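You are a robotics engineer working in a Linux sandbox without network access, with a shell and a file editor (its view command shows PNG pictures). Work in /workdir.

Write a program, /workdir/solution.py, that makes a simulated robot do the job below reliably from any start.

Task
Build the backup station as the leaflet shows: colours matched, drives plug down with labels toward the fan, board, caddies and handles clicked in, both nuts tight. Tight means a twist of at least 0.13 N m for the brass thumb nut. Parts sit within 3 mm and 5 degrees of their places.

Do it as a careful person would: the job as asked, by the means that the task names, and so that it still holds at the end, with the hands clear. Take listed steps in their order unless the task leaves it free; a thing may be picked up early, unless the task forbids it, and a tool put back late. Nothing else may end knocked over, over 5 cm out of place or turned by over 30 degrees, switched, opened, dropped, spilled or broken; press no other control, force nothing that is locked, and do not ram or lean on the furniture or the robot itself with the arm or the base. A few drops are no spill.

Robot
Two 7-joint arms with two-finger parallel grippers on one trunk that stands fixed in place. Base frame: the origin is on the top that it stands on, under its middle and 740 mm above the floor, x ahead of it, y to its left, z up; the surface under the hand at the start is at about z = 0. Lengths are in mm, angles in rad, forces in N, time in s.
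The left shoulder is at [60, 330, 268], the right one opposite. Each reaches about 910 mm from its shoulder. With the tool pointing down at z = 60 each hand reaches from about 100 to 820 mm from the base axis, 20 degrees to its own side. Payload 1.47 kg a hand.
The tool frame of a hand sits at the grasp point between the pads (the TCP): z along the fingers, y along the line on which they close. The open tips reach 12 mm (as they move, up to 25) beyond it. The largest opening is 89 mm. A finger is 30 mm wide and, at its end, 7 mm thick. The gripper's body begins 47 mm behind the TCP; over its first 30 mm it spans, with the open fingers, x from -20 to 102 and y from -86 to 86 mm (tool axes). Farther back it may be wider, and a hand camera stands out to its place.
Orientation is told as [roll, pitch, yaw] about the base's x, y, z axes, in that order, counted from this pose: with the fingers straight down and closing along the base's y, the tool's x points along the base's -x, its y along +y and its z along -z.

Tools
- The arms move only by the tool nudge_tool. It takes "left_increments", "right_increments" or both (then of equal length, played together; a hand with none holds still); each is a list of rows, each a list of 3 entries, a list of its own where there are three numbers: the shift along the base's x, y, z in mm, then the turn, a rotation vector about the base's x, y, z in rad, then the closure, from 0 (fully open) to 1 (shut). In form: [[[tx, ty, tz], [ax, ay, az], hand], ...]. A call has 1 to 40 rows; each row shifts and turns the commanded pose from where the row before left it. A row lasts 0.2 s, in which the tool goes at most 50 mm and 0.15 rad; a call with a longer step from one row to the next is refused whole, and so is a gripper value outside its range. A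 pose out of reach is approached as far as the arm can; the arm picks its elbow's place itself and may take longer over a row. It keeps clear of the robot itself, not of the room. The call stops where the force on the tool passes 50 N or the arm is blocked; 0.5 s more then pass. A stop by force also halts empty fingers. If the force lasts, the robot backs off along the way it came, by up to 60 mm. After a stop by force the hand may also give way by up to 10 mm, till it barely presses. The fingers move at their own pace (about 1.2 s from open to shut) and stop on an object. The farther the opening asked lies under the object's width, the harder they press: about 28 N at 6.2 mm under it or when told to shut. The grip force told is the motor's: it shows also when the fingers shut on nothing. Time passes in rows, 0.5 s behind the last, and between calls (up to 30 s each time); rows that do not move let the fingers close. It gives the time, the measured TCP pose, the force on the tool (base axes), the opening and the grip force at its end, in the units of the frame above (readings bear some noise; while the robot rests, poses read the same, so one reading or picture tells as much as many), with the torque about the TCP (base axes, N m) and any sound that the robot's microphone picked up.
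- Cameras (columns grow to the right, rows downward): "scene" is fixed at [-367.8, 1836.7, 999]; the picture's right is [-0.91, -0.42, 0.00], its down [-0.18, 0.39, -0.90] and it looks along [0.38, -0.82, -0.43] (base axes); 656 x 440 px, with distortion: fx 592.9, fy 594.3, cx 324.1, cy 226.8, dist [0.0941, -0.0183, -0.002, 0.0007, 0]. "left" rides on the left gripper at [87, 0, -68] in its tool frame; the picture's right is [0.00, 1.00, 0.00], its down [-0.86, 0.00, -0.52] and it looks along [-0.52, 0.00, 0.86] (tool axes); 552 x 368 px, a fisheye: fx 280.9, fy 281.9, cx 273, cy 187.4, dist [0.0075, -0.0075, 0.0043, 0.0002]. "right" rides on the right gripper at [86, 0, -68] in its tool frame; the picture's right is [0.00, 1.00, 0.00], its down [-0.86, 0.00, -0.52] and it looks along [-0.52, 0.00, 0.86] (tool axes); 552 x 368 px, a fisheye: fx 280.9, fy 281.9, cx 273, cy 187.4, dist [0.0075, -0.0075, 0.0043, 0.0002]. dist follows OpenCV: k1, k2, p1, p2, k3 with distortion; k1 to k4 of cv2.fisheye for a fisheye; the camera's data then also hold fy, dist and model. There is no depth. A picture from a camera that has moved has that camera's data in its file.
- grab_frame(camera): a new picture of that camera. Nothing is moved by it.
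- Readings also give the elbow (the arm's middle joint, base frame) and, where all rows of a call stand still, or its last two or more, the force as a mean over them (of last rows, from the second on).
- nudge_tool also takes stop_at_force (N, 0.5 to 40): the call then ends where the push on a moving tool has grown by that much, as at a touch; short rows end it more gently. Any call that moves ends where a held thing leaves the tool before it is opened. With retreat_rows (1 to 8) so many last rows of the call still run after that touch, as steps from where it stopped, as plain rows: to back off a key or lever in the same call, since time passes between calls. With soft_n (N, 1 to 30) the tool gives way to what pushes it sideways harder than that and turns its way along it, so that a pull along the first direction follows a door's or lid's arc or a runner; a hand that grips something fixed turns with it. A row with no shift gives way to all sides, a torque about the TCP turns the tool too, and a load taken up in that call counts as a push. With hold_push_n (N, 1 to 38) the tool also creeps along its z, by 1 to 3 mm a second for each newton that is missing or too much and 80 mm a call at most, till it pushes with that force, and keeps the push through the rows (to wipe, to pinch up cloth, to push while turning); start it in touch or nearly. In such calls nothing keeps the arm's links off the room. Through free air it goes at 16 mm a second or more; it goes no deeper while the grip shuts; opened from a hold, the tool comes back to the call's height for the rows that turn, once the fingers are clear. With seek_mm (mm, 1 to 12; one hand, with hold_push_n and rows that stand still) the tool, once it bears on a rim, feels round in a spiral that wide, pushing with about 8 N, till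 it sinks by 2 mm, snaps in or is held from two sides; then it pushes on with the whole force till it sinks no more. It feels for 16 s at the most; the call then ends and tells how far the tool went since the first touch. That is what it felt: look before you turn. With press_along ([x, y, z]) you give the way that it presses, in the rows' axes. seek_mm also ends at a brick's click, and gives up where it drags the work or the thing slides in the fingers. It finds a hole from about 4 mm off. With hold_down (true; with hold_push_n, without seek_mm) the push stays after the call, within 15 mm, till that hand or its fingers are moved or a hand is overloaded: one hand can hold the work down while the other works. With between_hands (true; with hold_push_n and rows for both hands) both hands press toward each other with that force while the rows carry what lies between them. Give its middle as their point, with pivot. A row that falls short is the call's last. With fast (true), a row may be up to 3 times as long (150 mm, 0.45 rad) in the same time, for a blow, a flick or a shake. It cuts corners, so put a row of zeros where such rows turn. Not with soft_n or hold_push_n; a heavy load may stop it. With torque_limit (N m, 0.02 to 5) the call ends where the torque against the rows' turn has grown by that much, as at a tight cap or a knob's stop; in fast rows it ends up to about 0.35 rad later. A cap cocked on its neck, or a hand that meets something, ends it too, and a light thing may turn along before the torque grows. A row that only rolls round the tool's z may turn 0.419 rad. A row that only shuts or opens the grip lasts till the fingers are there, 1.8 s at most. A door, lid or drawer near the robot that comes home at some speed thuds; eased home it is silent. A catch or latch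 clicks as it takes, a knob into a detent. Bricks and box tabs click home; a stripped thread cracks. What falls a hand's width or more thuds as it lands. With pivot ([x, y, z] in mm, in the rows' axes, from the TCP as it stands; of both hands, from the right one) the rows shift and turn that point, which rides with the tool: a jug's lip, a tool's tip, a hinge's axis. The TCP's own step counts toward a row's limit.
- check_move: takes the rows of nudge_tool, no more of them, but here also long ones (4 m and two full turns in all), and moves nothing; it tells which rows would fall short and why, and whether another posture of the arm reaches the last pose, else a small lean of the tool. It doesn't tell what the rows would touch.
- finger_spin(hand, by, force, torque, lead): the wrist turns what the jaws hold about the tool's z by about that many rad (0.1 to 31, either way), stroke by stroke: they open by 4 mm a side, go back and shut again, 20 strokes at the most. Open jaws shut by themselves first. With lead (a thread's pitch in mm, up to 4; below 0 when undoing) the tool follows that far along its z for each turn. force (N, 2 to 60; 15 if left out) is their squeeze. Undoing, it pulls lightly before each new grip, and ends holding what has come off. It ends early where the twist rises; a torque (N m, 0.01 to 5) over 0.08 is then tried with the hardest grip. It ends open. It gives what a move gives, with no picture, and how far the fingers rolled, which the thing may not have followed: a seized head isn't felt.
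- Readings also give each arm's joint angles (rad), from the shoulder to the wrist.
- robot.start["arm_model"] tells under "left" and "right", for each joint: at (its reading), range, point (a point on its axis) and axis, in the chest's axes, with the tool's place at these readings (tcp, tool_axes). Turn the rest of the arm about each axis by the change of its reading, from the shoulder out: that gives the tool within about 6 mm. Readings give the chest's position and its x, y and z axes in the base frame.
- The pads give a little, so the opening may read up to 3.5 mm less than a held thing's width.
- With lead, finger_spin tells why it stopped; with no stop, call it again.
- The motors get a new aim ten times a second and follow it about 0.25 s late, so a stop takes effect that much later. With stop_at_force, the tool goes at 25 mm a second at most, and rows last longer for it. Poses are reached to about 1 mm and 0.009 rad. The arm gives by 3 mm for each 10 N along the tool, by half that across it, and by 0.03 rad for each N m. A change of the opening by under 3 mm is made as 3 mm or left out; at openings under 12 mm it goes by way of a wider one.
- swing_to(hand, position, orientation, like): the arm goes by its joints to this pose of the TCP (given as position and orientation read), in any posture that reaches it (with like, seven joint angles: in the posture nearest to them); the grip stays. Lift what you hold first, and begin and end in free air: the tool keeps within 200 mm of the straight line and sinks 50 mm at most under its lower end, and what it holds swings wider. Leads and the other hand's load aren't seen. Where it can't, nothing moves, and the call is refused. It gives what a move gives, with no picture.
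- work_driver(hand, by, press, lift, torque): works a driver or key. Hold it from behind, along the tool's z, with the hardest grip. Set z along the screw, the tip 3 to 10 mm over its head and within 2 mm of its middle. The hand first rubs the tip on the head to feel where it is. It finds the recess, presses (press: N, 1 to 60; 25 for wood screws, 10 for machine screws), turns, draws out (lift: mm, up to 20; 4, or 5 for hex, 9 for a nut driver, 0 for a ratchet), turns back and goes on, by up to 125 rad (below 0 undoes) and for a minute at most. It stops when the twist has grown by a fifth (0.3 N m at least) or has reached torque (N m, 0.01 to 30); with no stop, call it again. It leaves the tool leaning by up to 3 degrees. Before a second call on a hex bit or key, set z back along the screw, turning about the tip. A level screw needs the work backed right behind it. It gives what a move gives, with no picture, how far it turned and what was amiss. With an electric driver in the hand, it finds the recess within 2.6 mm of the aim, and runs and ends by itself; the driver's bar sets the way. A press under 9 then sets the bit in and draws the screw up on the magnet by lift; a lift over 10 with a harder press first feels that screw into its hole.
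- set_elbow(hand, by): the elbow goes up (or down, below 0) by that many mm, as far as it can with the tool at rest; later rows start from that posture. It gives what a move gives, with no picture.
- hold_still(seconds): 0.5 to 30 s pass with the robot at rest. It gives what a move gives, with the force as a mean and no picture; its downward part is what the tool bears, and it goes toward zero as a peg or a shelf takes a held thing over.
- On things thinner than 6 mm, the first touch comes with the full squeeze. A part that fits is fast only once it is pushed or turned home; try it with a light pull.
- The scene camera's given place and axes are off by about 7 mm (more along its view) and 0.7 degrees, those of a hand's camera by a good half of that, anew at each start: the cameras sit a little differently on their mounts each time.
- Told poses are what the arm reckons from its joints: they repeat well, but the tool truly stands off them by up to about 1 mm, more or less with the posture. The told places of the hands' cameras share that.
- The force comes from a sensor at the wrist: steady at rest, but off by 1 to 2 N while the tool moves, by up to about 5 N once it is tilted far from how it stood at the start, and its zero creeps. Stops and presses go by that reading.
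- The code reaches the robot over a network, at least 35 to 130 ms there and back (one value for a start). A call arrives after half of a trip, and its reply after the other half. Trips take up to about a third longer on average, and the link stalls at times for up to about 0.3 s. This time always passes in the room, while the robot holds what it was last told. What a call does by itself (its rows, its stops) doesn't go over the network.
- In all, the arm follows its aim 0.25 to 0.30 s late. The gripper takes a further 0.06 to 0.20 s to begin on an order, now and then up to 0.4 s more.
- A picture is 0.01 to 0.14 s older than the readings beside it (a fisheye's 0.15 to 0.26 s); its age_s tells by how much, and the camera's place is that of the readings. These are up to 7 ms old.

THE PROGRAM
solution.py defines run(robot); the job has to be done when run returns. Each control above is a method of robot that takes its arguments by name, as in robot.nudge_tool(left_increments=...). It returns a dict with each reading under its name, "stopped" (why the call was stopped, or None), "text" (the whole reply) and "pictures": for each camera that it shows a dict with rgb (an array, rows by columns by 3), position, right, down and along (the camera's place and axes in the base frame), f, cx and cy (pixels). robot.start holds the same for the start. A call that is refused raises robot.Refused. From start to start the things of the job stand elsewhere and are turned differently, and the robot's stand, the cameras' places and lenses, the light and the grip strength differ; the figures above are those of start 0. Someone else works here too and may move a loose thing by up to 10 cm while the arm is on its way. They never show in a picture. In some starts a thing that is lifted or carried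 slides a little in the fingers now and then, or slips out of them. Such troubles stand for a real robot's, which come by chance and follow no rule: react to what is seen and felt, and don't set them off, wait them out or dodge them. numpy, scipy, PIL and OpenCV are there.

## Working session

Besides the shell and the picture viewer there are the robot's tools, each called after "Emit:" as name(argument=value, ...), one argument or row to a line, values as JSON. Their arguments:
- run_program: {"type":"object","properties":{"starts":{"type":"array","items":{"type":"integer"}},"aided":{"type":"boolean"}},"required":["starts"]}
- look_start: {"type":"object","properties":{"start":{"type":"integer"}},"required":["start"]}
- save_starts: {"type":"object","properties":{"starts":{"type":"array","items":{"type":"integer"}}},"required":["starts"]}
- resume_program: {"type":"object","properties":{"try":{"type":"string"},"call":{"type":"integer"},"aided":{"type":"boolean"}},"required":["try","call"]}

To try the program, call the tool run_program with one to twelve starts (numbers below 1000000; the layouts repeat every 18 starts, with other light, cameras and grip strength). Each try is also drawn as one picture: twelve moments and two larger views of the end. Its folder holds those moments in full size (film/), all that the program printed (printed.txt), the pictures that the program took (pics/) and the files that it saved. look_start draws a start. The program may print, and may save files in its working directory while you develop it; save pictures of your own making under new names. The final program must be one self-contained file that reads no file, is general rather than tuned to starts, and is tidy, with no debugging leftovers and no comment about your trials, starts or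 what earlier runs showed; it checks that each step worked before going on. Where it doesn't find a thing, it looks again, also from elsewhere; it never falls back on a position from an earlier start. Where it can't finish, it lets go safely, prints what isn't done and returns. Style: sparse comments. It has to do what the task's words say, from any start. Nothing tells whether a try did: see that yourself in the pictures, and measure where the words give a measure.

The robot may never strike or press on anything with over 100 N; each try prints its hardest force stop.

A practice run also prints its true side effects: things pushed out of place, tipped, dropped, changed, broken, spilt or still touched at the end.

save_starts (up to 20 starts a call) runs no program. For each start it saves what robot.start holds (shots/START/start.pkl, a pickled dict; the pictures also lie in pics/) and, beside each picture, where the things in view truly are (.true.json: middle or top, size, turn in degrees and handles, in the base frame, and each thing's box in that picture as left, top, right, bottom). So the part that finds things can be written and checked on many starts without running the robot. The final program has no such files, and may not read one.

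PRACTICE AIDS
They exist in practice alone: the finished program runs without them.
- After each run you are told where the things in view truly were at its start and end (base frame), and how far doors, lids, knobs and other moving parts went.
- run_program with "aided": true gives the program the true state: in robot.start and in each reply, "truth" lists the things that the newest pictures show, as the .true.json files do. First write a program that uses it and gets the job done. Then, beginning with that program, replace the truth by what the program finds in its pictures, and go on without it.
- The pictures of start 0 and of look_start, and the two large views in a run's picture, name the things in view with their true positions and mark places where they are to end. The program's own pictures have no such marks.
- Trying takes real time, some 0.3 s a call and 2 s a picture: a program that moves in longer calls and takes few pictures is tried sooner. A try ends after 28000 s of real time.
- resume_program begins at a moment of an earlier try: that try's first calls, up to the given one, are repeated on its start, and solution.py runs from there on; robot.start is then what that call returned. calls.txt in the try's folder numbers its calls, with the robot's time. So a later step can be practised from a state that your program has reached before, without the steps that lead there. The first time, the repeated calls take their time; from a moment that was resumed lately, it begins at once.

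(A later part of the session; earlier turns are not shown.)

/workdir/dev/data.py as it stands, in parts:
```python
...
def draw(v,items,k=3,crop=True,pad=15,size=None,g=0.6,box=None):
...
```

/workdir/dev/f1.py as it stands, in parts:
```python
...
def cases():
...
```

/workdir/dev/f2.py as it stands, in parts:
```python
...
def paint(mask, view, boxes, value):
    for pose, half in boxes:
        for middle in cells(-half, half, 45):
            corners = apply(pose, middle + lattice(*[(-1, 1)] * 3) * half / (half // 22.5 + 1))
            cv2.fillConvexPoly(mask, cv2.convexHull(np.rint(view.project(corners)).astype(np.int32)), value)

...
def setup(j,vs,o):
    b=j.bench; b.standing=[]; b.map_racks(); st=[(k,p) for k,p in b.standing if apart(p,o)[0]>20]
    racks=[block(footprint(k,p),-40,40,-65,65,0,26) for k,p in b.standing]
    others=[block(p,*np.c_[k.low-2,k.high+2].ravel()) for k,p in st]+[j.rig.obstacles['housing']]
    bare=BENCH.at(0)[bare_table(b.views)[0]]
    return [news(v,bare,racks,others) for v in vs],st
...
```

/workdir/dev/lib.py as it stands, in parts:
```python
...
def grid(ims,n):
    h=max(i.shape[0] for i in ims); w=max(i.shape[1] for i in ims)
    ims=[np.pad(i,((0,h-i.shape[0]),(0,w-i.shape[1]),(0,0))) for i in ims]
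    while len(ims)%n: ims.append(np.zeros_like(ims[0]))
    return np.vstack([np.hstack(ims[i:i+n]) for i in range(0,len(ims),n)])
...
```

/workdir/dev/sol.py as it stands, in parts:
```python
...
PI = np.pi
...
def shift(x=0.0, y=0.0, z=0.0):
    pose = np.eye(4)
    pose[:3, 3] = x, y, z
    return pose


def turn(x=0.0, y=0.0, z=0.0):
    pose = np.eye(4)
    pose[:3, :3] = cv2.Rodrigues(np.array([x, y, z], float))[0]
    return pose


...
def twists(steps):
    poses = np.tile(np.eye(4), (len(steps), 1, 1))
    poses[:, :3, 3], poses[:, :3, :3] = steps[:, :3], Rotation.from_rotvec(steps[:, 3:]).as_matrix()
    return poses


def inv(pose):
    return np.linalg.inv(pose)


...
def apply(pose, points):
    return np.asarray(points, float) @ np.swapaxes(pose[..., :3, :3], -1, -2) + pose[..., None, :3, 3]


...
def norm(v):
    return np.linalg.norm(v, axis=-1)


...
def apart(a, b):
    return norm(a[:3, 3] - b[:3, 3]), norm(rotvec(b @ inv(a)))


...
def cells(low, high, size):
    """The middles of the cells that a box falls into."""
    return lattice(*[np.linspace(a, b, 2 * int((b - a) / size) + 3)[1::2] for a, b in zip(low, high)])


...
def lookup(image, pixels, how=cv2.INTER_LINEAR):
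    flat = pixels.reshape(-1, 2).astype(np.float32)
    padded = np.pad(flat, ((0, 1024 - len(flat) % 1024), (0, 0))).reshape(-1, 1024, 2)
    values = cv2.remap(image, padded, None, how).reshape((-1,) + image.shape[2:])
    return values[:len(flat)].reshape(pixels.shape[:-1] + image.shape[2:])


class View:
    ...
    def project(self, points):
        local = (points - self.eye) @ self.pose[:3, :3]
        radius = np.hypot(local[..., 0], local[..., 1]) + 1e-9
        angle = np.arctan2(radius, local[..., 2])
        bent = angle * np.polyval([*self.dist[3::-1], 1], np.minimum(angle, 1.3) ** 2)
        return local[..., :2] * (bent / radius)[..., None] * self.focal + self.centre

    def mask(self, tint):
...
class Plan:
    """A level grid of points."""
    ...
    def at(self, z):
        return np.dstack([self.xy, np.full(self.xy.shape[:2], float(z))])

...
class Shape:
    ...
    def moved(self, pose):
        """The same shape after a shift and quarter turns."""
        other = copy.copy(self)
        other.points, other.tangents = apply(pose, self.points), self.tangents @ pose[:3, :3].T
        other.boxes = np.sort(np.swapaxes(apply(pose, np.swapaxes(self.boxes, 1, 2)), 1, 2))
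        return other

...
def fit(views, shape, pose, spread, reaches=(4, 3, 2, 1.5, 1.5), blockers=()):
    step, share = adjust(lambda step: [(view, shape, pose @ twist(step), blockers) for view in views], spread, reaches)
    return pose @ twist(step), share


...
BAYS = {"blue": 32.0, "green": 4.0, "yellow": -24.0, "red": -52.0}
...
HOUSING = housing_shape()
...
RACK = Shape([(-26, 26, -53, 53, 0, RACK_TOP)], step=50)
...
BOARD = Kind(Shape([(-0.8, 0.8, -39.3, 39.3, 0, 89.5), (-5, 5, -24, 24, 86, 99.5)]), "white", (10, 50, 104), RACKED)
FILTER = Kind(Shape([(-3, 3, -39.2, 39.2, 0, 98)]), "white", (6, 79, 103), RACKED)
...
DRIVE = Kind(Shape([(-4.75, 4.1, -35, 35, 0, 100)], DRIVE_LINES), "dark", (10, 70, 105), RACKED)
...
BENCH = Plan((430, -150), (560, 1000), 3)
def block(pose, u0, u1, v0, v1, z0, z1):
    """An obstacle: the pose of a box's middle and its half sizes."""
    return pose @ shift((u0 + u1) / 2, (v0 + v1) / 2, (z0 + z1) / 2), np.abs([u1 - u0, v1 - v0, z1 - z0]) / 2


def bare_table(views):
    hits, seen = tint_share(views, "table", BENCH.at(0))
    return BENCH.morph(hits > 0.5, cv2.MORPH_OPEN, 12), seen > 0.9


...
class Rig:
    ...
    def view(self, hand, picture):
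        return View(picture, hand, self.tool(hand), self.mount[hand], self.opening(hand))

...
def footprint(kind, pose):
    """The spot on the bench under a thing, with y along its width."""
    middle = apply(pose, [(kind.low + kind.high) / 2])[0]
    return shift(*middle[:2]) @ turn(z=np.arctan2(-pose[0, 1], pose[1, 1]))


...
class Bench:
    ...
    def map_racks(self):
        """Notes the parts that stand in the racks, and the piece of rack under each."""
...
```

View /tmp/a.png

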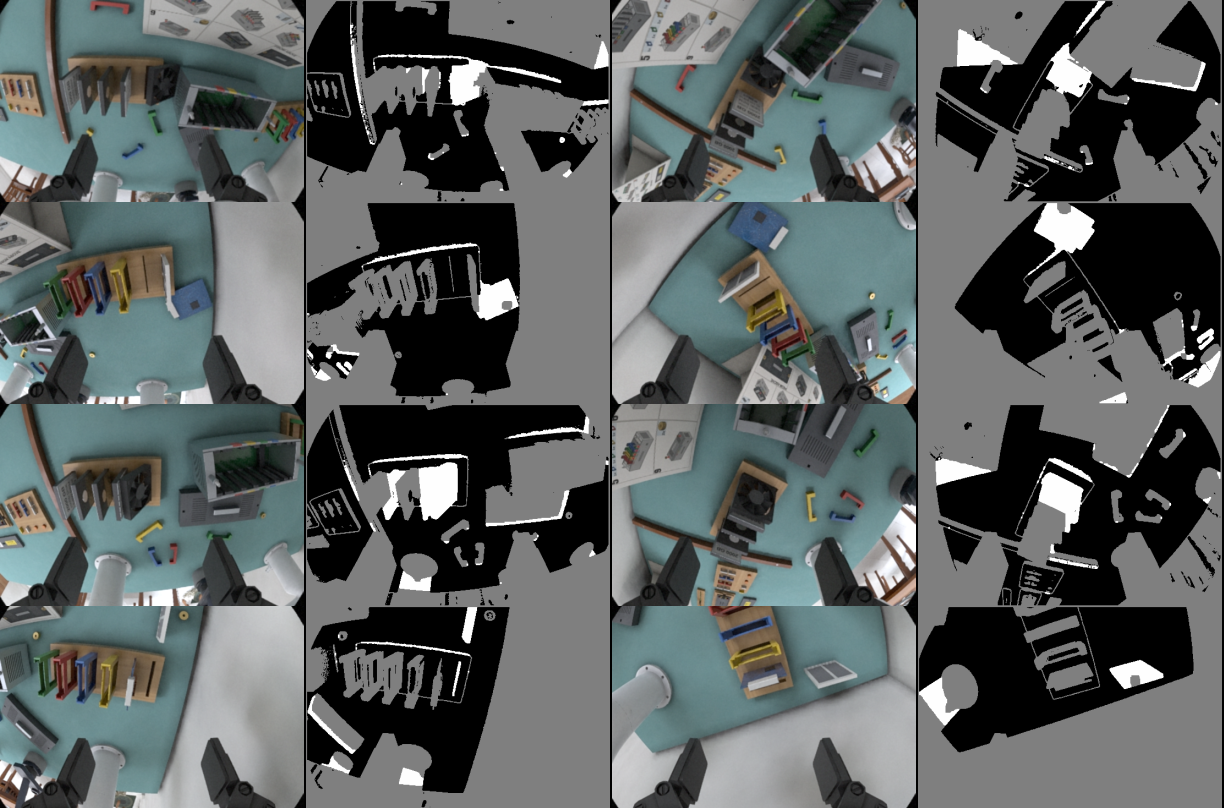

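```bash
cd /workdir/dev; cat > f3.py <<'E'
from f2 import *
def tumble(evidence, corner, kind, dice):
    middle = (kind.low + kind.high) / 2
    points = dice.permutation(kind.shape.points)[:90] - middle
    inner=np.vstack([cells(*box.T, 8) for box in kind.shape.boxes])
    points=np.vstack([points,dice.permutation(inner)[:40]-middle])
    def merit(poses):
        cell = np.clip(np.rint((apply(poses, points) - corner) / 3), 0, np.array(evidence.shape) - 1).astype(int)
        return evidence[cell[..., 0], cell[..., 1], cell[..., 2]].mean(-1)
    weight = np.maximum(cv2.blur(np.maximum(evidence, 0), (9, 9)), 0).ravel().astype(float) ** 3 + 1e-12
    places = corner+3*np.transpose(np.unravel_index(dice.choice(len(weight), 20000, p=weight / weight.sum()),evidence.shape))
    poses = twists(np.c_[places, Rotation.from_quat(dice.normal(size=(len(places), 4))).as_rotvec()])
    for count, size in ((300, 10), (300, 8), (200, 6), (200, 5), (120, 4), (120, 3), (80, 2), (80, 1.5), (80, 1)):
        poses = poses[np.argsort(-merit(poses))[:count]]
        steps = np.vstack([np.zeros(6), dice.normal(0, (size,) * 3 + (size / 35,) * 3, (60, 6))])
        trials = poses[:, None] @ twists(steps)
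        poses = trials[np.arange(len(poses)), merit(trials).argmax(1)]
    found = []
    for pose in poses[np.argsort(-merit(poses))]:
        if all(apart(pose, old)[0] > 5 or abs(pose[:3, :3].T @ old[:3, :3]).max(0).min() < 0.99 for old in found):
            found.append(pose)
    return found[:8],lambda p:merit(p@shift(*middle))
def stray(vs,N,kind,near,blockers,dice):
    plan=Plan(near,(220,220),3); grid=np.stack([plan.at(z) for z in range(-3,150,3)],2)
    ev=sum(lookup(np.minimum(n,2*n),v.project(grid)) for v,n in zip(vs,N))/len(vs); ev[...,0]=-2
    for sh,p in blockers:
        lo,hi=sh.boxes[...,0].min(0),sh.boxes[...,1].max(0); q=apply(inv(p),grid); ins=((q>lo+1)&(q<hi-1)).all(-1); ev[ins]=-0.3 if sh is RACK else -1
    F,merit=tumble(ev,grid[0,0,0],kind,dice); middle=(kind.low+kind.high)/2; sh=kind.shape.moved(shift(*-middle)); out=[]
    for p in F:
        for k in range(1 if kind is FAN else 2 if kind in (FILTER,DRIVE) else 4):
            q,s=fit(vs,sh,p@turn(x=k*PI/2),(4,4,4,.1,.1,.1),(8,6,4,3,2,1.5),blockers); q=q@shift(*-middle); out.append((s+0.5*merit(q),s,merit(q),q))
    return sorted(out,key=lambda x:-x[0])
if __name__=='__main__':
  sol.note=lambda *a:0; ims=[]; res=[]
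  for n,(d,s,vs,j,o,x) in enumerate(cases()):
    if n%2!=int(sys.argv[1]): continue
    N,st=setup(j,vs,o); t=time.time(); bl=[(k.shape,p) for k,p in st if apart(p,o)[0]<200]+[(RACK,footprint(k,p)) for k,p in j.bench.standing if apart(p,o)[0]<200]+[(HOUSING,j.bench.housing)]
    F=stray(vs,N,s.kind,o[:2,3],bl,np.random.default_rng(0)); m=(s.kind.low+s.kind.high)/2; _,sh,me,p=F[0]
    print(n,d[0][9:],s.name[:6],x and x.get('tilt',0),'| share %.2f merit %.2f err %d tilt %d'%(sh,me,norm(apply(p,[m])[0]-x['centre']) if x else -1,np.degrees(np.arccos(p[2,2]))),'%.0fs'%(time.time()-t),flush=True)
    res.append((n,[draw(v,[(s.kind.shape,p,bl)],3,size=200) for v in vs[:2]]))
  pickle.dump(res,open('/tmp/r%s.pkl'%sys.argv[1],'wb'))
E
(./py f3.py 0 >/tmp/o0 2>&1 & ./py f3.py 1 > /tmp/o1 2>&1; wait); sort -n /tmp/o0 /tmp/o1
```

```text
0 0 dust f 180 | share 0.40 merit 0.62 err 6 tilt 2 2s
1 0 fan 133 | share 0.33 merit 0.63 err 7 tilt 25 1s
2 0 blue c 15 | share 0.40 merit 0.47 err 181 tilt 2 9s
3 0 drive  8 | share 0.73 merit -0.02 err 1 tilt 7 2s
4 1 dust f 45 | share 0.88 merit 0.57 err 1 tilt 44 2s
5 1 fan 15 | share 0.61 merit 0.24 err 0 tilt 105 2s
6 1 green  12 | share 0.68 merit 0.34 err 321 tilt 77 6s
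7 1 drive  18 | share 0.64 merit 0.11 err 3 tilt 161 2s
8 12 board None | share 0.18 merit 0.68 err -1 tilt 145 4s
9 12 fan 30 | share 0.39 merit 0.57 err 9 tilt 24 1s
10 12 red ca 0 | share 0.31 merit 0.55 err 243 tilt 96 8s
11 12 drive  18 | share 0.29 merit 0.70 err 20 tilt 17 2s
12 13 dust f None | share 0.14 merit 0.41 err -1 tilt 88 2s
13 13 fan None | share 0.81 merit 0.21 err -1 tilt 14 1s
14 13 red ca None | share 0.29 merit 0.59 err -1 tilt 18 9s
15 13 drive  None | share 0.42 merit 0.25 err -1 tilt 96 2s
16 16 dust f 180 | share 0.09 merit 0.38 err 404 tilt 82 2s
17 16 fan 0 | share 0.81 merit 0.24 err 1 tilt 90 1s
18 16 red ca 9 | share 0.27 merit 0.49 err 257 tilt 174 8s
19 16 drive  22 | share 0.29 merit 0.34 err 208 tilt 74 2s
20 17 fan 31 | share 0.62 merit 0.14 err 2 tilt 30 1s
21 17 yellow 0 | share 0.26 merit 0.14 err 169 tilt 95 8s
22 17 drive  10 | share 0.32 merit 0.60 err 24 tilt 0 2s
23 20 board None | share 0.23 merit 0.70 err -1 tilt 92 4s
24 20 fan 15 | share 0.80 merit 0.26 err 0 tilt 15 1s
25 20 green  0 | share 0.18 merit 0.73 err 264 tilt 143 7s
26 20 drive  16 | share 0.73 merit 0.03 err 0 tilt 164 2s
27 3 dust f 180 | share 0.82 merit 0.69 err 0 tilt 179 2s
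28 3 fan 30 | share 0.67 merit 0.11 err 1 tilt 29 2s
29 3 green  16 | share 0.25 merit 0.72 err 275 tilt 163 9s
30 3 drive  18 | share 0.65 merit 0.15 err 2 tilt 161 2s
31 7 board None | share 0.15 merit 0.48 err -1 tilt 14 4s
32 7 fan 15 | share 0.85 merit 0.22 err 0 tilt 74 2s
33 7 yellow 16 | share 0.23 merit 0.17 err 231 tilt 173 8s
34 7 drive  22 | share 0.29 merit 0.32 err 186 tilt 36 2s
35 9 dust f 17 | share 0.96 merit 0.51 err 1 tilt 163 2s
36 9 fan 0 | share 0.19 merit 0.25 err 152 tilt 162 2s
37 9 red ca 17 | share 0.64 merit 0.48 err 1 tilt 16 7s
38 9 drive  0 | share 0.54 merit 0.10 err 4 tilt 179 2s
```

```bash
cd /workdir/dev; cat > f4.py <<'E'
from f2 import *
def news(view, kind, bare, racks, others):
    was_bare = np.zeros(view.free.shape, np.uint8)
    column, row = np.clip(np.rint(view.project(bare)), 0, np.array(was_bare.shape[::-1]) - 1).astype(int).T
    was_bare[row, column] = 1
    was_bare = cv2.erode(cv2.dilate(was_bare, np.ones((5, 5))), np.ones((9, 9)))
    paint(was_bare, view, racks, 1)
    paint(was_bare, view, others, 0)
    ground = np.maximum(view.mask("table"), view.mask("wood"))
    own = view.mask(kind.tint) if kind.tint in BAYS else np.maximum(view.free*(view.hsv[...,1]<0.25), view.mask("blue")*(kind is BOARD))*(1-ground)
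    own = cv2.dilate(own*np.maximum(was_bare,0.5*(kind.tint in BAYS)).astype(np.float32), np.ones((3, 3)))
    ground = cv2.erode(ground, np.ones((3, 3)))
    slope = norm(np.dstack([cv2.Sobel(view.rgb,-1,*k) for k in ((0,1),(1,0))]))/4/(0.08+0.3*norm(view.rgb))
    edge = cv2.GaussianBlur(np.tanh(2*slope),(0,0),1)
    return own*(0.5+edge) - 1.5*ground

def setup(j,vs,o,kind):
    b=j.bench
    if not b.standing: b.map_racks()
    st=[(k,p) for k,p in b.standing if apart(p,o)[0]>20]
    racks=[block(footprint(k,p),-40,40,-65,65,0,26) for k,p in b.standing]
    others=[block(p,*np.c_[k.low-1,k.high+1].ravel()) for k,p in st]+[j.rig.obstacles['housing']]
    bare=BENCH.at(0)[bare_table(b.views)[0]]
    return [news(v,kind,bare,racks,others) for v in vs],st

def stray(vs,N,kind,last,blockers,dice):
    plan=Plan(last[:2,3],(230,230),2.5); grid=np.stack([plan.at(z) for z in np.arange(-2.5,140,2.5)],2).astype(np.float32)
    ev=sum(lookup(n,v.project(grid)) for v,n in zip(vs,N))/len(vs); ev[...,0]=-2
    middle = (kind.low + kind.high) / 2; shape=kind.shape.moved(shift(*-middle))
    inner=np.vstack([cells(*box.T, 8) for box in shape.boxes])
    points=np.vstack([dice.permutation(shape.points)[:110],dice.permutation(inner)[:20]])
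    def merit(poses):
        cell = np.clip(np.rint((apply(poses, points) - grid[0,0,0]) / 2.5), 0, np.array(ev.shape) - 1).astype(int)
        return ev[cell[..., 0], cell[..., 1], cell[..., 2]].mean(-1)-norm(poses[...,:2,3]-last[:2,3])/1500
    n=30000; found=[]
    def anywhere(z): return twists(dice.uniform((-200,-200,z[0],0,0,-PI),(200,200,z[1],0,0,PI),(n,6))+np.r_[last[:2,3],0,0,0,0])
    fams=[last@shift(*middle)@twists(dice.normal((0,0,10,0,0,0),(12,12,8,.35,.35,.06),(n,6))),
          anywhere((kind.high[0],kind.high[0]+3))@turn(y=PI/2),
          anywhere((39,50))@twists(np.outer(dice.integers(4,size=n),(0,0,0,PI/2,0,0))),
          anywhere((10,60))@twists(dice.normal(0,(0,0,0,0,2,0),(n,6)))@twists(np.outer(dice.integers(4,size=n),(0,0,0,PI/2,0,0)))]
    out=[]
    for f,poses in enumerate(fams):
        for count, size in ((150, 7), (120, 5), (100, 4), (80, 3), (60, 2), (50, 1.5), (40, 1), (40, 0.7)):
            poses = poses[np.argsort(-merit(poses))[:count]]
            steps = np.vstack([np.zeros(6), dice.normal(0, (size,) * 3 + (size / 35,) * 3, (80, 6))*(dice.random((80,6))<0.6)])
            trials = poses[:, None] @ twists(steps)
            poses = trials[np.arange(len(poses)), merit(trials).argmax(1)]
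        found=[]
        for pose in poses[np.argsort(-merit(poses))]:
            if all(np.greater(apart(pose, old),(4,0.12)).any() for old in found): found.append(pose)
        for p in found[:4]:
            q,s=fit(vs,shape,p,(3,3,3,.06,.06,.06),(5,4,3,2,1.5),blockers); out.append((s+0.5*merit(q),s,merit(q),q@shift(*-middle),f))
    return sorted(out,key=lambda x:-x[0])
if __name__=='__main__':
  sol.note=lambda *a:0; ims=[]; res=[]
  for n,(d,s,vs,j,o,x) in enumerate(cases()):
    if (n<20)!=int(sys.argv[1]): continue
    N,st=setup(j,vs,o,s.kind); t=time.time(); bl=[(k.shape,p) for k,p in st if apart(p,o)[0]<200]+[(RACK,footprint(k,p)) for k,p in j.bench.standing if apart(p,o)[0]<200]+[(HOUSING,j.bench.housing)]
    F=stray(vs,N,s.kind,o,bl,np.random.default_rng(0)); m=(s.kind.low+s.kind.high)/2; _,sh,me,p,f=F[0]
    print(n,d[0][9:],s.name[:6],x and x.get('tilt',0),'| f%d share %.2f merit %.2f err %d tilt %d'%(f,sh,me,norm(apply(p,[m])[0]-x['centre']) if x else -1,np.degrees(np.arccos(p[2,2]))),'%.0fs'%(time.time()-t),flush=True)
    res.append((n,[draw(v,[(s.kind.shape,p,bl)],3,size=200) for v in vs[:2]]))
  pickle.dump(res,open('/tmp/r%s.pkl'%sys.argv[1],'wb'))
E
(./py f4.py 0 >/tmp/o0 2>&1 & ./py f4.py 1 > /tmp/o1 2>&1; wait); sort -n /tmp/o0 /tmp/o1
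```

```text
0 0 dust f 180 | f2 share 0.78 merit 0.99 err 1 tilt 179 3s
1 0 fan 133 | f1 share 0.77 merit 0.73 err 1 tilt 90 2s
2 0 blue c 15 | f2 share 0.75 merit 0.84 err 1 tilt 15 4s
3 0 drive  8 | f3 share 0.73 merit 0.42 err 1 tilt 7 3s
4 1 dust f 45 | f0 share 0.88 merit 1.06 err 1 tilt 44 3s
5 1 fan 15 | f3 share 0.65 merit 0.54 err 0 tilt 75 3s
6 1 green  12 | f0 share 0.63 merit 0.76 err 2 tilt 11 5s
7 1 drive  18 | f0 share 0.70 merit 0.36 err 2 tilt 18 3s
8 12 board None | f1 share 0.71 merit 0.82 err -1 tilt 90 3s
9 12 fan 30 | f3 share 0.71 merit 0.69 err 0 tilt 85 3s
10 12 red ca 0 | f0 share 0.74 merit 0.62 err 1 tilt 0 5s
11 12 drive  18 | f0 share 0.74 merit 0.42 err 2 tilt 18 3s
12 13 dust f None | f2 share 0.76 merit 0.48 err -1 tilt 179 3s
13 13 fan None | f3 share 0.81 merit 0.62 err -1 tilt 95 3s
14 13 red ca None | f2 share 0.75 merit 0.86 err -1 tilt 15 5s
15 13 drive  None | f1 share 0.82 merit 0.17 err -1 tilt 89 3s
16 16 dust f 180 | f2 share 0.79 merit 0.92 err 0 tilt 0 3s
17 16 fan 0 | f3 share 0.80 merit 0.65 err 1 tilt 90 2s
18 16 red ca 9 | f2 share 0.75 merit 0.72 err 0 tilt 8 5s
19 16 drive  22 | f2 share 0.80 merit 0.59 err 2 tilt 21 2s
20 17 fan 31 | f3 share 0.63 merit 0.46 err 3 tilt 94 2s
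21 17 yellow 0 | f0 share 0.74 merit 0.67 err 1 tilt 0 5s
22 17 drive  10 | f0 share 0.44 merit 0.54 err 14 tilt 19 3s
23 20 board None | f1 share 0.64 merit 0.81 err -1 tilt 91 4s
24 20 fan 15 | f2 share 0.80 merit 0.63 err 0 tilt 164 3s
25 20 green  0 | f2 share 0.63 merit 0.73 err 1 tilt 0 4s
26 20 drive  16 | f0 share 0.73 merit 0.56 err 0 tilt 15 3s
27 3 dust f 180 | f2 share 0.82 merit 0.87 err 0 tilt 0 3s
28 3 fan 30 | f2 share 0.68 merit 0.53 err 1 tilt 150 3s
29 3 green  16 | f2 share 0.66 merit 0.93 err 1 tilt 15 5s
30 3 drive  18 | f0 share 0.71 merit 0.39 err 2 tilt 17 3s
31 7 board None | f0 share 0.71 merit 0.62 err -1 tilt 15 3s
32 7 fan 15 | f3 share 0.85 merit 0.60 err 0 tilt 74 3s
33 7 yellow 16 | f0 share 0.69 merit 0.73 err 1 tilt 15 4s
34 7 drive  22 | f0 share 0.67 merit 0.45 err 2 tilt 19 2s
35 9 dust f 17 | f2 share 0.96 merit 1.13 err 1 tilt 163 2s
36 9 fan 0 | f2 share 0.69 merit 0.24 err 1 tilt 179 2s
37 9 red ca 17 | f0 share 0.64 merit 0.83 err 1 tilt 16 4s
38 9 drive  0 | f3 share 0.45 merit 0.46 err 4 tilt 7 2s
```

```bash
cd /workdir; ls dev dev/src; wc -l dev/src/*.py; cat dev/mk
```

```text
dev:
__pycache__
cand.py
closes.py
data.py
drops.py
e.py
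ed.py
f1.py
f2.py
f3.py
f4.py
fake.py
feas.py
h1.py
h2.py
h3.py
hook_a.py
hook_b.py
hook_c.py
hook_drop.py
hook_log.py
hook_show.py
hook_survey.py
ih.py
lg
lib.py
mfit.py
mk
pfit.py
py
rs
s1.py
sol.py
src
st
state.py
sum.sh
t.py
t2.py
top.py

dev/src:
a_geo.py
b_arm.py
c_view.py
d_parts.py
e_find.py
f_rig.py
g_bench.py
h_job.py
   97 dev/src/a_geo.py
  137 dev/src/b_arm.py
  248 dev/src/c_view.py
   67 dev/src/d_parts.py
  200 dev/src/e_find.py
  281 dev/src/f_rig.py
  159 dev/src/g_bench.py
  495 dev/src/h_job.py
 1684 total
#!/bin/bash
# mk [hooks] | mk final: concatenate src/*.py to dev/sol.py and solution.py
cd /workdir/dev; first=1; for f in src/*.py; do [ $first = 1 ] || printf '\n\n'; first=0; cat $f; done > sol.py
if [ "$1" = final ]; then grep -v '#D$' sol.py > ../solution.py; exit; fi
cp sol.py ../solution.py
if [ -n "$1" ]; then printf '\n\n' >> ../solution.py; cat "$@" >> ../solution.py; fi
```

```bash
cd /workdir/dev; cat src/a_geo.py src/b_arm.py
```

```text
"""Builds the backup station: board, filter, fan, caddies, drives, handles, lid and nuts."""
import copy
import itertools

import cv2
import numpy as np
from scipy.spatial.transform import Rotation

HANDS = ("left", "right")
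PI = np.pi


# ---------------------------------------------------------------- geometry

def shift(x=0.0, y=0.0, z=0.0):
    pose = np.eye(4)
    pose[:3, 3] = x, y, z
    return pose


def turn(x=0.0, y=0.0, z=0.0):
    pose = np.eye(4)
    pose[:3, :3] = cv2.Rodrigues(np.array([x, y, z], float))[0]
    return pose


def twist(step):
    return shift(*step[:3]) @ turn(*step[3:6])


def twists(steps):
    poses = np.tile(np.eye(4), (len(steps), 1, 1))
    poses[:, :3, 3], poses[:, :3, :3] = steps[:, :3], Rotation.from_rotvec(steps[:, 3:]).as_matrix()
    return poses


def inv(pose):
    return np.linalg.inv(pose)


def rotvec(pose):
    return Rotation.from_matrix(pose[..., :3, :3]).as_rotvec()


def offset(pose):
    return np.r_[pose[:3, 3], rotvec(pose)]


def heading(pose):
    return np.arctan2(pose[1, 0], pose[0, 0])


def apply(pose, points):
    return np.asarray(points, float) @ np.swapaxes(pose[..., :3, :3], -1, -2) + pose[..., None, :3, 3]


def blend(a, b, t):
    pose = turn(*(t * rotvec(b @ inv(a)))) @ a
    pose[:3, 3] = (1 - t) * a[:3, 3] + t * b[:3, 3]
    return pose


def norm(v):
    return np.linalg.norm(v, axis=-1)


def unit(v):
    return v / np.maximum(norm(v), 1e-9)[..., None]


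def apart(a, b):
    return norm(a[:3, 3] - b[:3, 3]), norm(rotvec(b @ inv(a)))


def waypoints(path):
    stops = [path[0]]
    for a, b in zip(path, path[1:]):
        count = int(max(np.divide(apart(a, b), (35, 0.2)))) + 1
        stops += [blend(a, b, (k + 1) / count) for k in range(count)]
    return stops


def lattice(*axes):
    return np.array(list(itertools.product(*axes)), float)


def cells(low, high, size):
    """The middles of the cells that a box falls into."""
    return lattice(*[np.linspace(a, b, 2 * int((b - a) / size) + 3)[1::2] for a, b in zip(low, high)])


def span(half, step):
    count = int(half / step)
    return np.arange(-count, count + 1) * step


TOOL_DOWN = turn(y=PI)
# ---------------------------------------------------------------- arms

UPPER_ARM = np.array([52.5, 0, 293.0])
FOREARM = np.array([77.5, 0, -342.5])
WRIST = np.array([76.0, 0, -247.0])
FLANGE = np.diag([1.0, -1, -1])
STIFFNESS = np.array([1250, 1250, 830, 830, 830, 670, 670]) * 1000.0
# joints passed, centre in that joint's frame, radius
LINK_BALLS = np.array([
    (0, 0, 0, -225, 68), (0, 0, 0, -160, 52), (0, 0, 0, -80, 52), (0, 0, 0, 0, 55),
    (2, 0, 75, 0, 60), (2, 0, 75, 90, 58), (2, 0, 0, 110, 55), (3, 0, 0, 190, 52), (3, 15, 0, 245, 52),
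    (4, 0, 0, 0, 54), (4, 0, -80, 0, 54), (4, 33, -82, -58, 46), (4, 70, -70, -110, 50), (4, 78, 0, -120, 48),
    (5, 0, 0, 160, 44), (5, 0, 0, 100, 44), (5, 0, 50, 60, 42), (5, 0, 58, 0, 46),
    (6, 0, -5, 0, 46), (6, 40, 0, 0, 44), (6, 76, 0, -5, 50), (6, 76, 0, -65, 44)], float)


def other_hand(hand):
    return HANDS[hand == "left"]


def tip_reach(opening):
    """How far the finger tips stand out beyond the TCP."""
    return np.sqrt(55.0 ** 2 - (opening / 2 - 9) ** 2) - 30


def hand_balls(opening):
    half, tip = opening / 2, tip_reach(opening)
    side = [(x, half + 3.5, tip - 4, 4) for x in (-11.5, -4, 4, 11.5)]
    side += [(x, half + 6.5, tip - back, 7) for x in (-8, 8) for back in (15, 28)]
    side += [(x, half + 9, tip - 44, 9) for x in (-8, 8)]
    side += [(0, half + 25, tip - 60, 9), (0, 46 + 0.37 * opening, -40 - 0.32 * opening, 9),
             (0, 33, -64, 23), (0, 25, -95, 30), (0, 10, -135, 38)]
    middle = [(0, 0, -64, 23), (0, 0, -172, 48), (-38, 0, -97, 23), (-38, 0, -110, 23),
              (93, 0, -80, 22), (60, 0, -105, 11)]
    return np.vstack([side, np.multiply(side, (1, -1, 1, 1)), middle])


def spin(axis, angles):
    i, j = (axis + 1) % 3, (axis + 2) % 3
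    out = np.zeros(np.shape(angles) + (3, 3))
    out[..., axis, axis] = 1
    out[..., i, i] = out[..., j, j] = np.cos(angles)
    out[..., j, i] = np.sin(angles)
    out[..., i, j] = -out[..., j, i]
    return out


class Arm:
    """Kinematics for batches of postures; the left arm is the mirror image of the right one."""

    def __init__(self, start, hand):
        model = start["arm_model"][hand]
        self.shoulder = np.add(model["point"][0], start["chest position"])
        self.limits = np.array(model["range"])
        self.mirror = np.array([1, np.sign(model["axis"][0][2]), 1])

    def chain(self, q):
        axes, origins = [np.tile(np.eye(3), (len(q), 1, 1))], [np.zeros((len(q), 3))]
        angles = (q - (0, 0, 0, PI, 0, 0, 0)) * (1, 1, 1, 1, -1, 1, -1)
        for joint in range(7):
            link = {3: UPPER_ARM, 4: FOREARM, 6: WRIST}.get(joint, np.zeros(3))
            origins.append(origins[-1] + axes[-1] @ link)
            axes.append(axes[-1] @ spin(2 - joint % 2, angles[:, joint]))
        return np.stack(axes, 1), np.stack(origins, 1)

    def local(self, pose):
        return ((pose[:3, 3] - self.shoulder) * self.mirror,
                (pose[:3, :3] * np.outer(self.mirror, self.mirror)) @ FLANGE)

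    def balls(self, q, tool_balls):
        axes, origins = self.chain(q)
        links = np.r_[LINK_BALLS[:, 0], np.full(len(tool_balls), 7)].astype(int)
        local = np.vstack([LINK_BALLS[:, 1:4], tool_balls[:, :3] * self.mirror @ FLANGE])
        centres = origins[:, links] + np.einsum("nkij,kj->nki", axes[:, links], local)
        return centres * self.mirror + self.shoulder, np.r_[LINK_BALLS[:, 4], tool_balls[:, 3]]

    def tool(self, q):
        axes, origins = self.chain(q[None])
        pose = shift(*(origins[0, 7] * self.mirror + self.shoulder))
        pose[:3, :3] = (axes[0, 7] @ FLANGE) * np.outer(self.mirror, self.mirror)
        return pose

    def slack(self, q):
        return np.minimum(q - self.limits[:, 0], self.limits[:, 1] - q).min(-1)

    def solve(self, pose, lean, roll):
        """Joint angles for an elbow lean and a last joint angle, and how badly these two agree."""
        place, flange = self.local(pose)
        last = flange @ spin(2, roll)
        wrist = place - last @ WRIST
        cosine = (norm(wrist) ** 2 - norm(UPPER_ARM) ** 2 - norm(FOREARM) ** 2) / (2 * norm(UPPER_ARM) * norm(FOREARM))
        straight = np.arctan2(UPPER_ARM[0], UPPER_ARM[2]) - np.arctan2(FOREARM[0], FOREARM[2])
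        bend = straight + np.arccos(np.clip(cosine, -1, 1))
        line = UPPER_ARM + spin(1, bend) @ FOREARM
        upper = (spin(2, np.arctan2(wrist[..., 1], wrist[..., 0]))
                 @ spin(1, np.arctan2(norm(wrist[..., :2]), wrist[..., 2]))
                 @ spin(2, lean) @ spin(1, -np.arctan2(line[..., 0], line[..., 2])))
        rest = np.swapaxes(upper @ spin(1, bend), -1, -2) @ last
        q = np.stack([np.arctan2(upper[..., 1, 2], upper[..., 0, 2]), np.arccos(np.clip(upper[..., 2, 2], -1, 1)),
                      np.arctan2(upper[..., 2, 1], -upper[..., 2, 0]), bend + PI,
                      np.arctan2(rest[..., 0, 1], rest[..., 1, 1]), np.arctan2(-rest[..., 2, 0], rest[..., 2, 2]),
                      roll], -1)
        return q, np.where(abs(cosine) < 0.985, rest[..., 2, 1], np.nan)

    def postures(self, pose):
        """All postures for a tool pose, with the elbow's lean of each."""
        lean, roll = np.meshgrid(span(1.2, 0.1), np.linspace(*self.limits[6], 62), indexing="ij")
        miss = self.solve(pose, lean, roll)[1]
        i, j = np.nonzero(miss[:, :-1] * miss[:, 1:] < 0)
        roots = roll[i, j] + (roll[0, 1] - roll[0, 0]) * miss[i, j] / (miss[i, j] - miss[i, j + 1])
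        q = self.solve(pose, lean[i, j], roots)[0]
        twin = q * (1, -1, 1, 1, 1, 1, 1)
        twin[:, [0, 2]] = twin[:, [0, 2]] % (2 * PI) - PI
        return np.vstack([q, twin]), np.tile(lean[i, j], 2)

    def hinges(self, q):
        """Each joint's axis and the tool's travel per turn about it, and the tool's axes and place."""
        axes, origins = self.chain(q)
        hinge = np.stack([axes[:, k + 1, :, 2 - k % 2] * (-1 if k in (4, 6) else 1) for k in range(7)], 1)
        return hinge, np.cross(hinge, origins[:, 7:] - origins[:, 1:]), axes[:, 7], origins[:, 7]

    def give(self, q):
        """How far the tool yields to each newton on it."""
        _, travel, axes, _ = self.hinges(q[None])
        travel, along = travel[0] * self.mirror, axes[0, :, 2] * self.mirror
        return travel.T / STIFFNESS @ travel + 0.15 * (np.eye(3) + np.outer(along, along))

    def follow(self, q, pose):
        """The postures that a short straight move to the pose leads to."""
        place, flange = self.local(pose)
        for _ in range(3):
            hinge, travel, axes, origin = self.hinges(q)
            slope = np.concatenate([travel / 300, hinge], 2)
            error = np.c_[(place - origin) / 300, rotvec(flange @ np.swapaxes(axes, 1, 2))]
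            gram = np.swapaxes(slope, 1, 2) @ slope + 1e-3 * np.eye(6)
            q = q + (slope @ np.linalg.solve(gram, error[..., None]))[..., 0]
        return q
```

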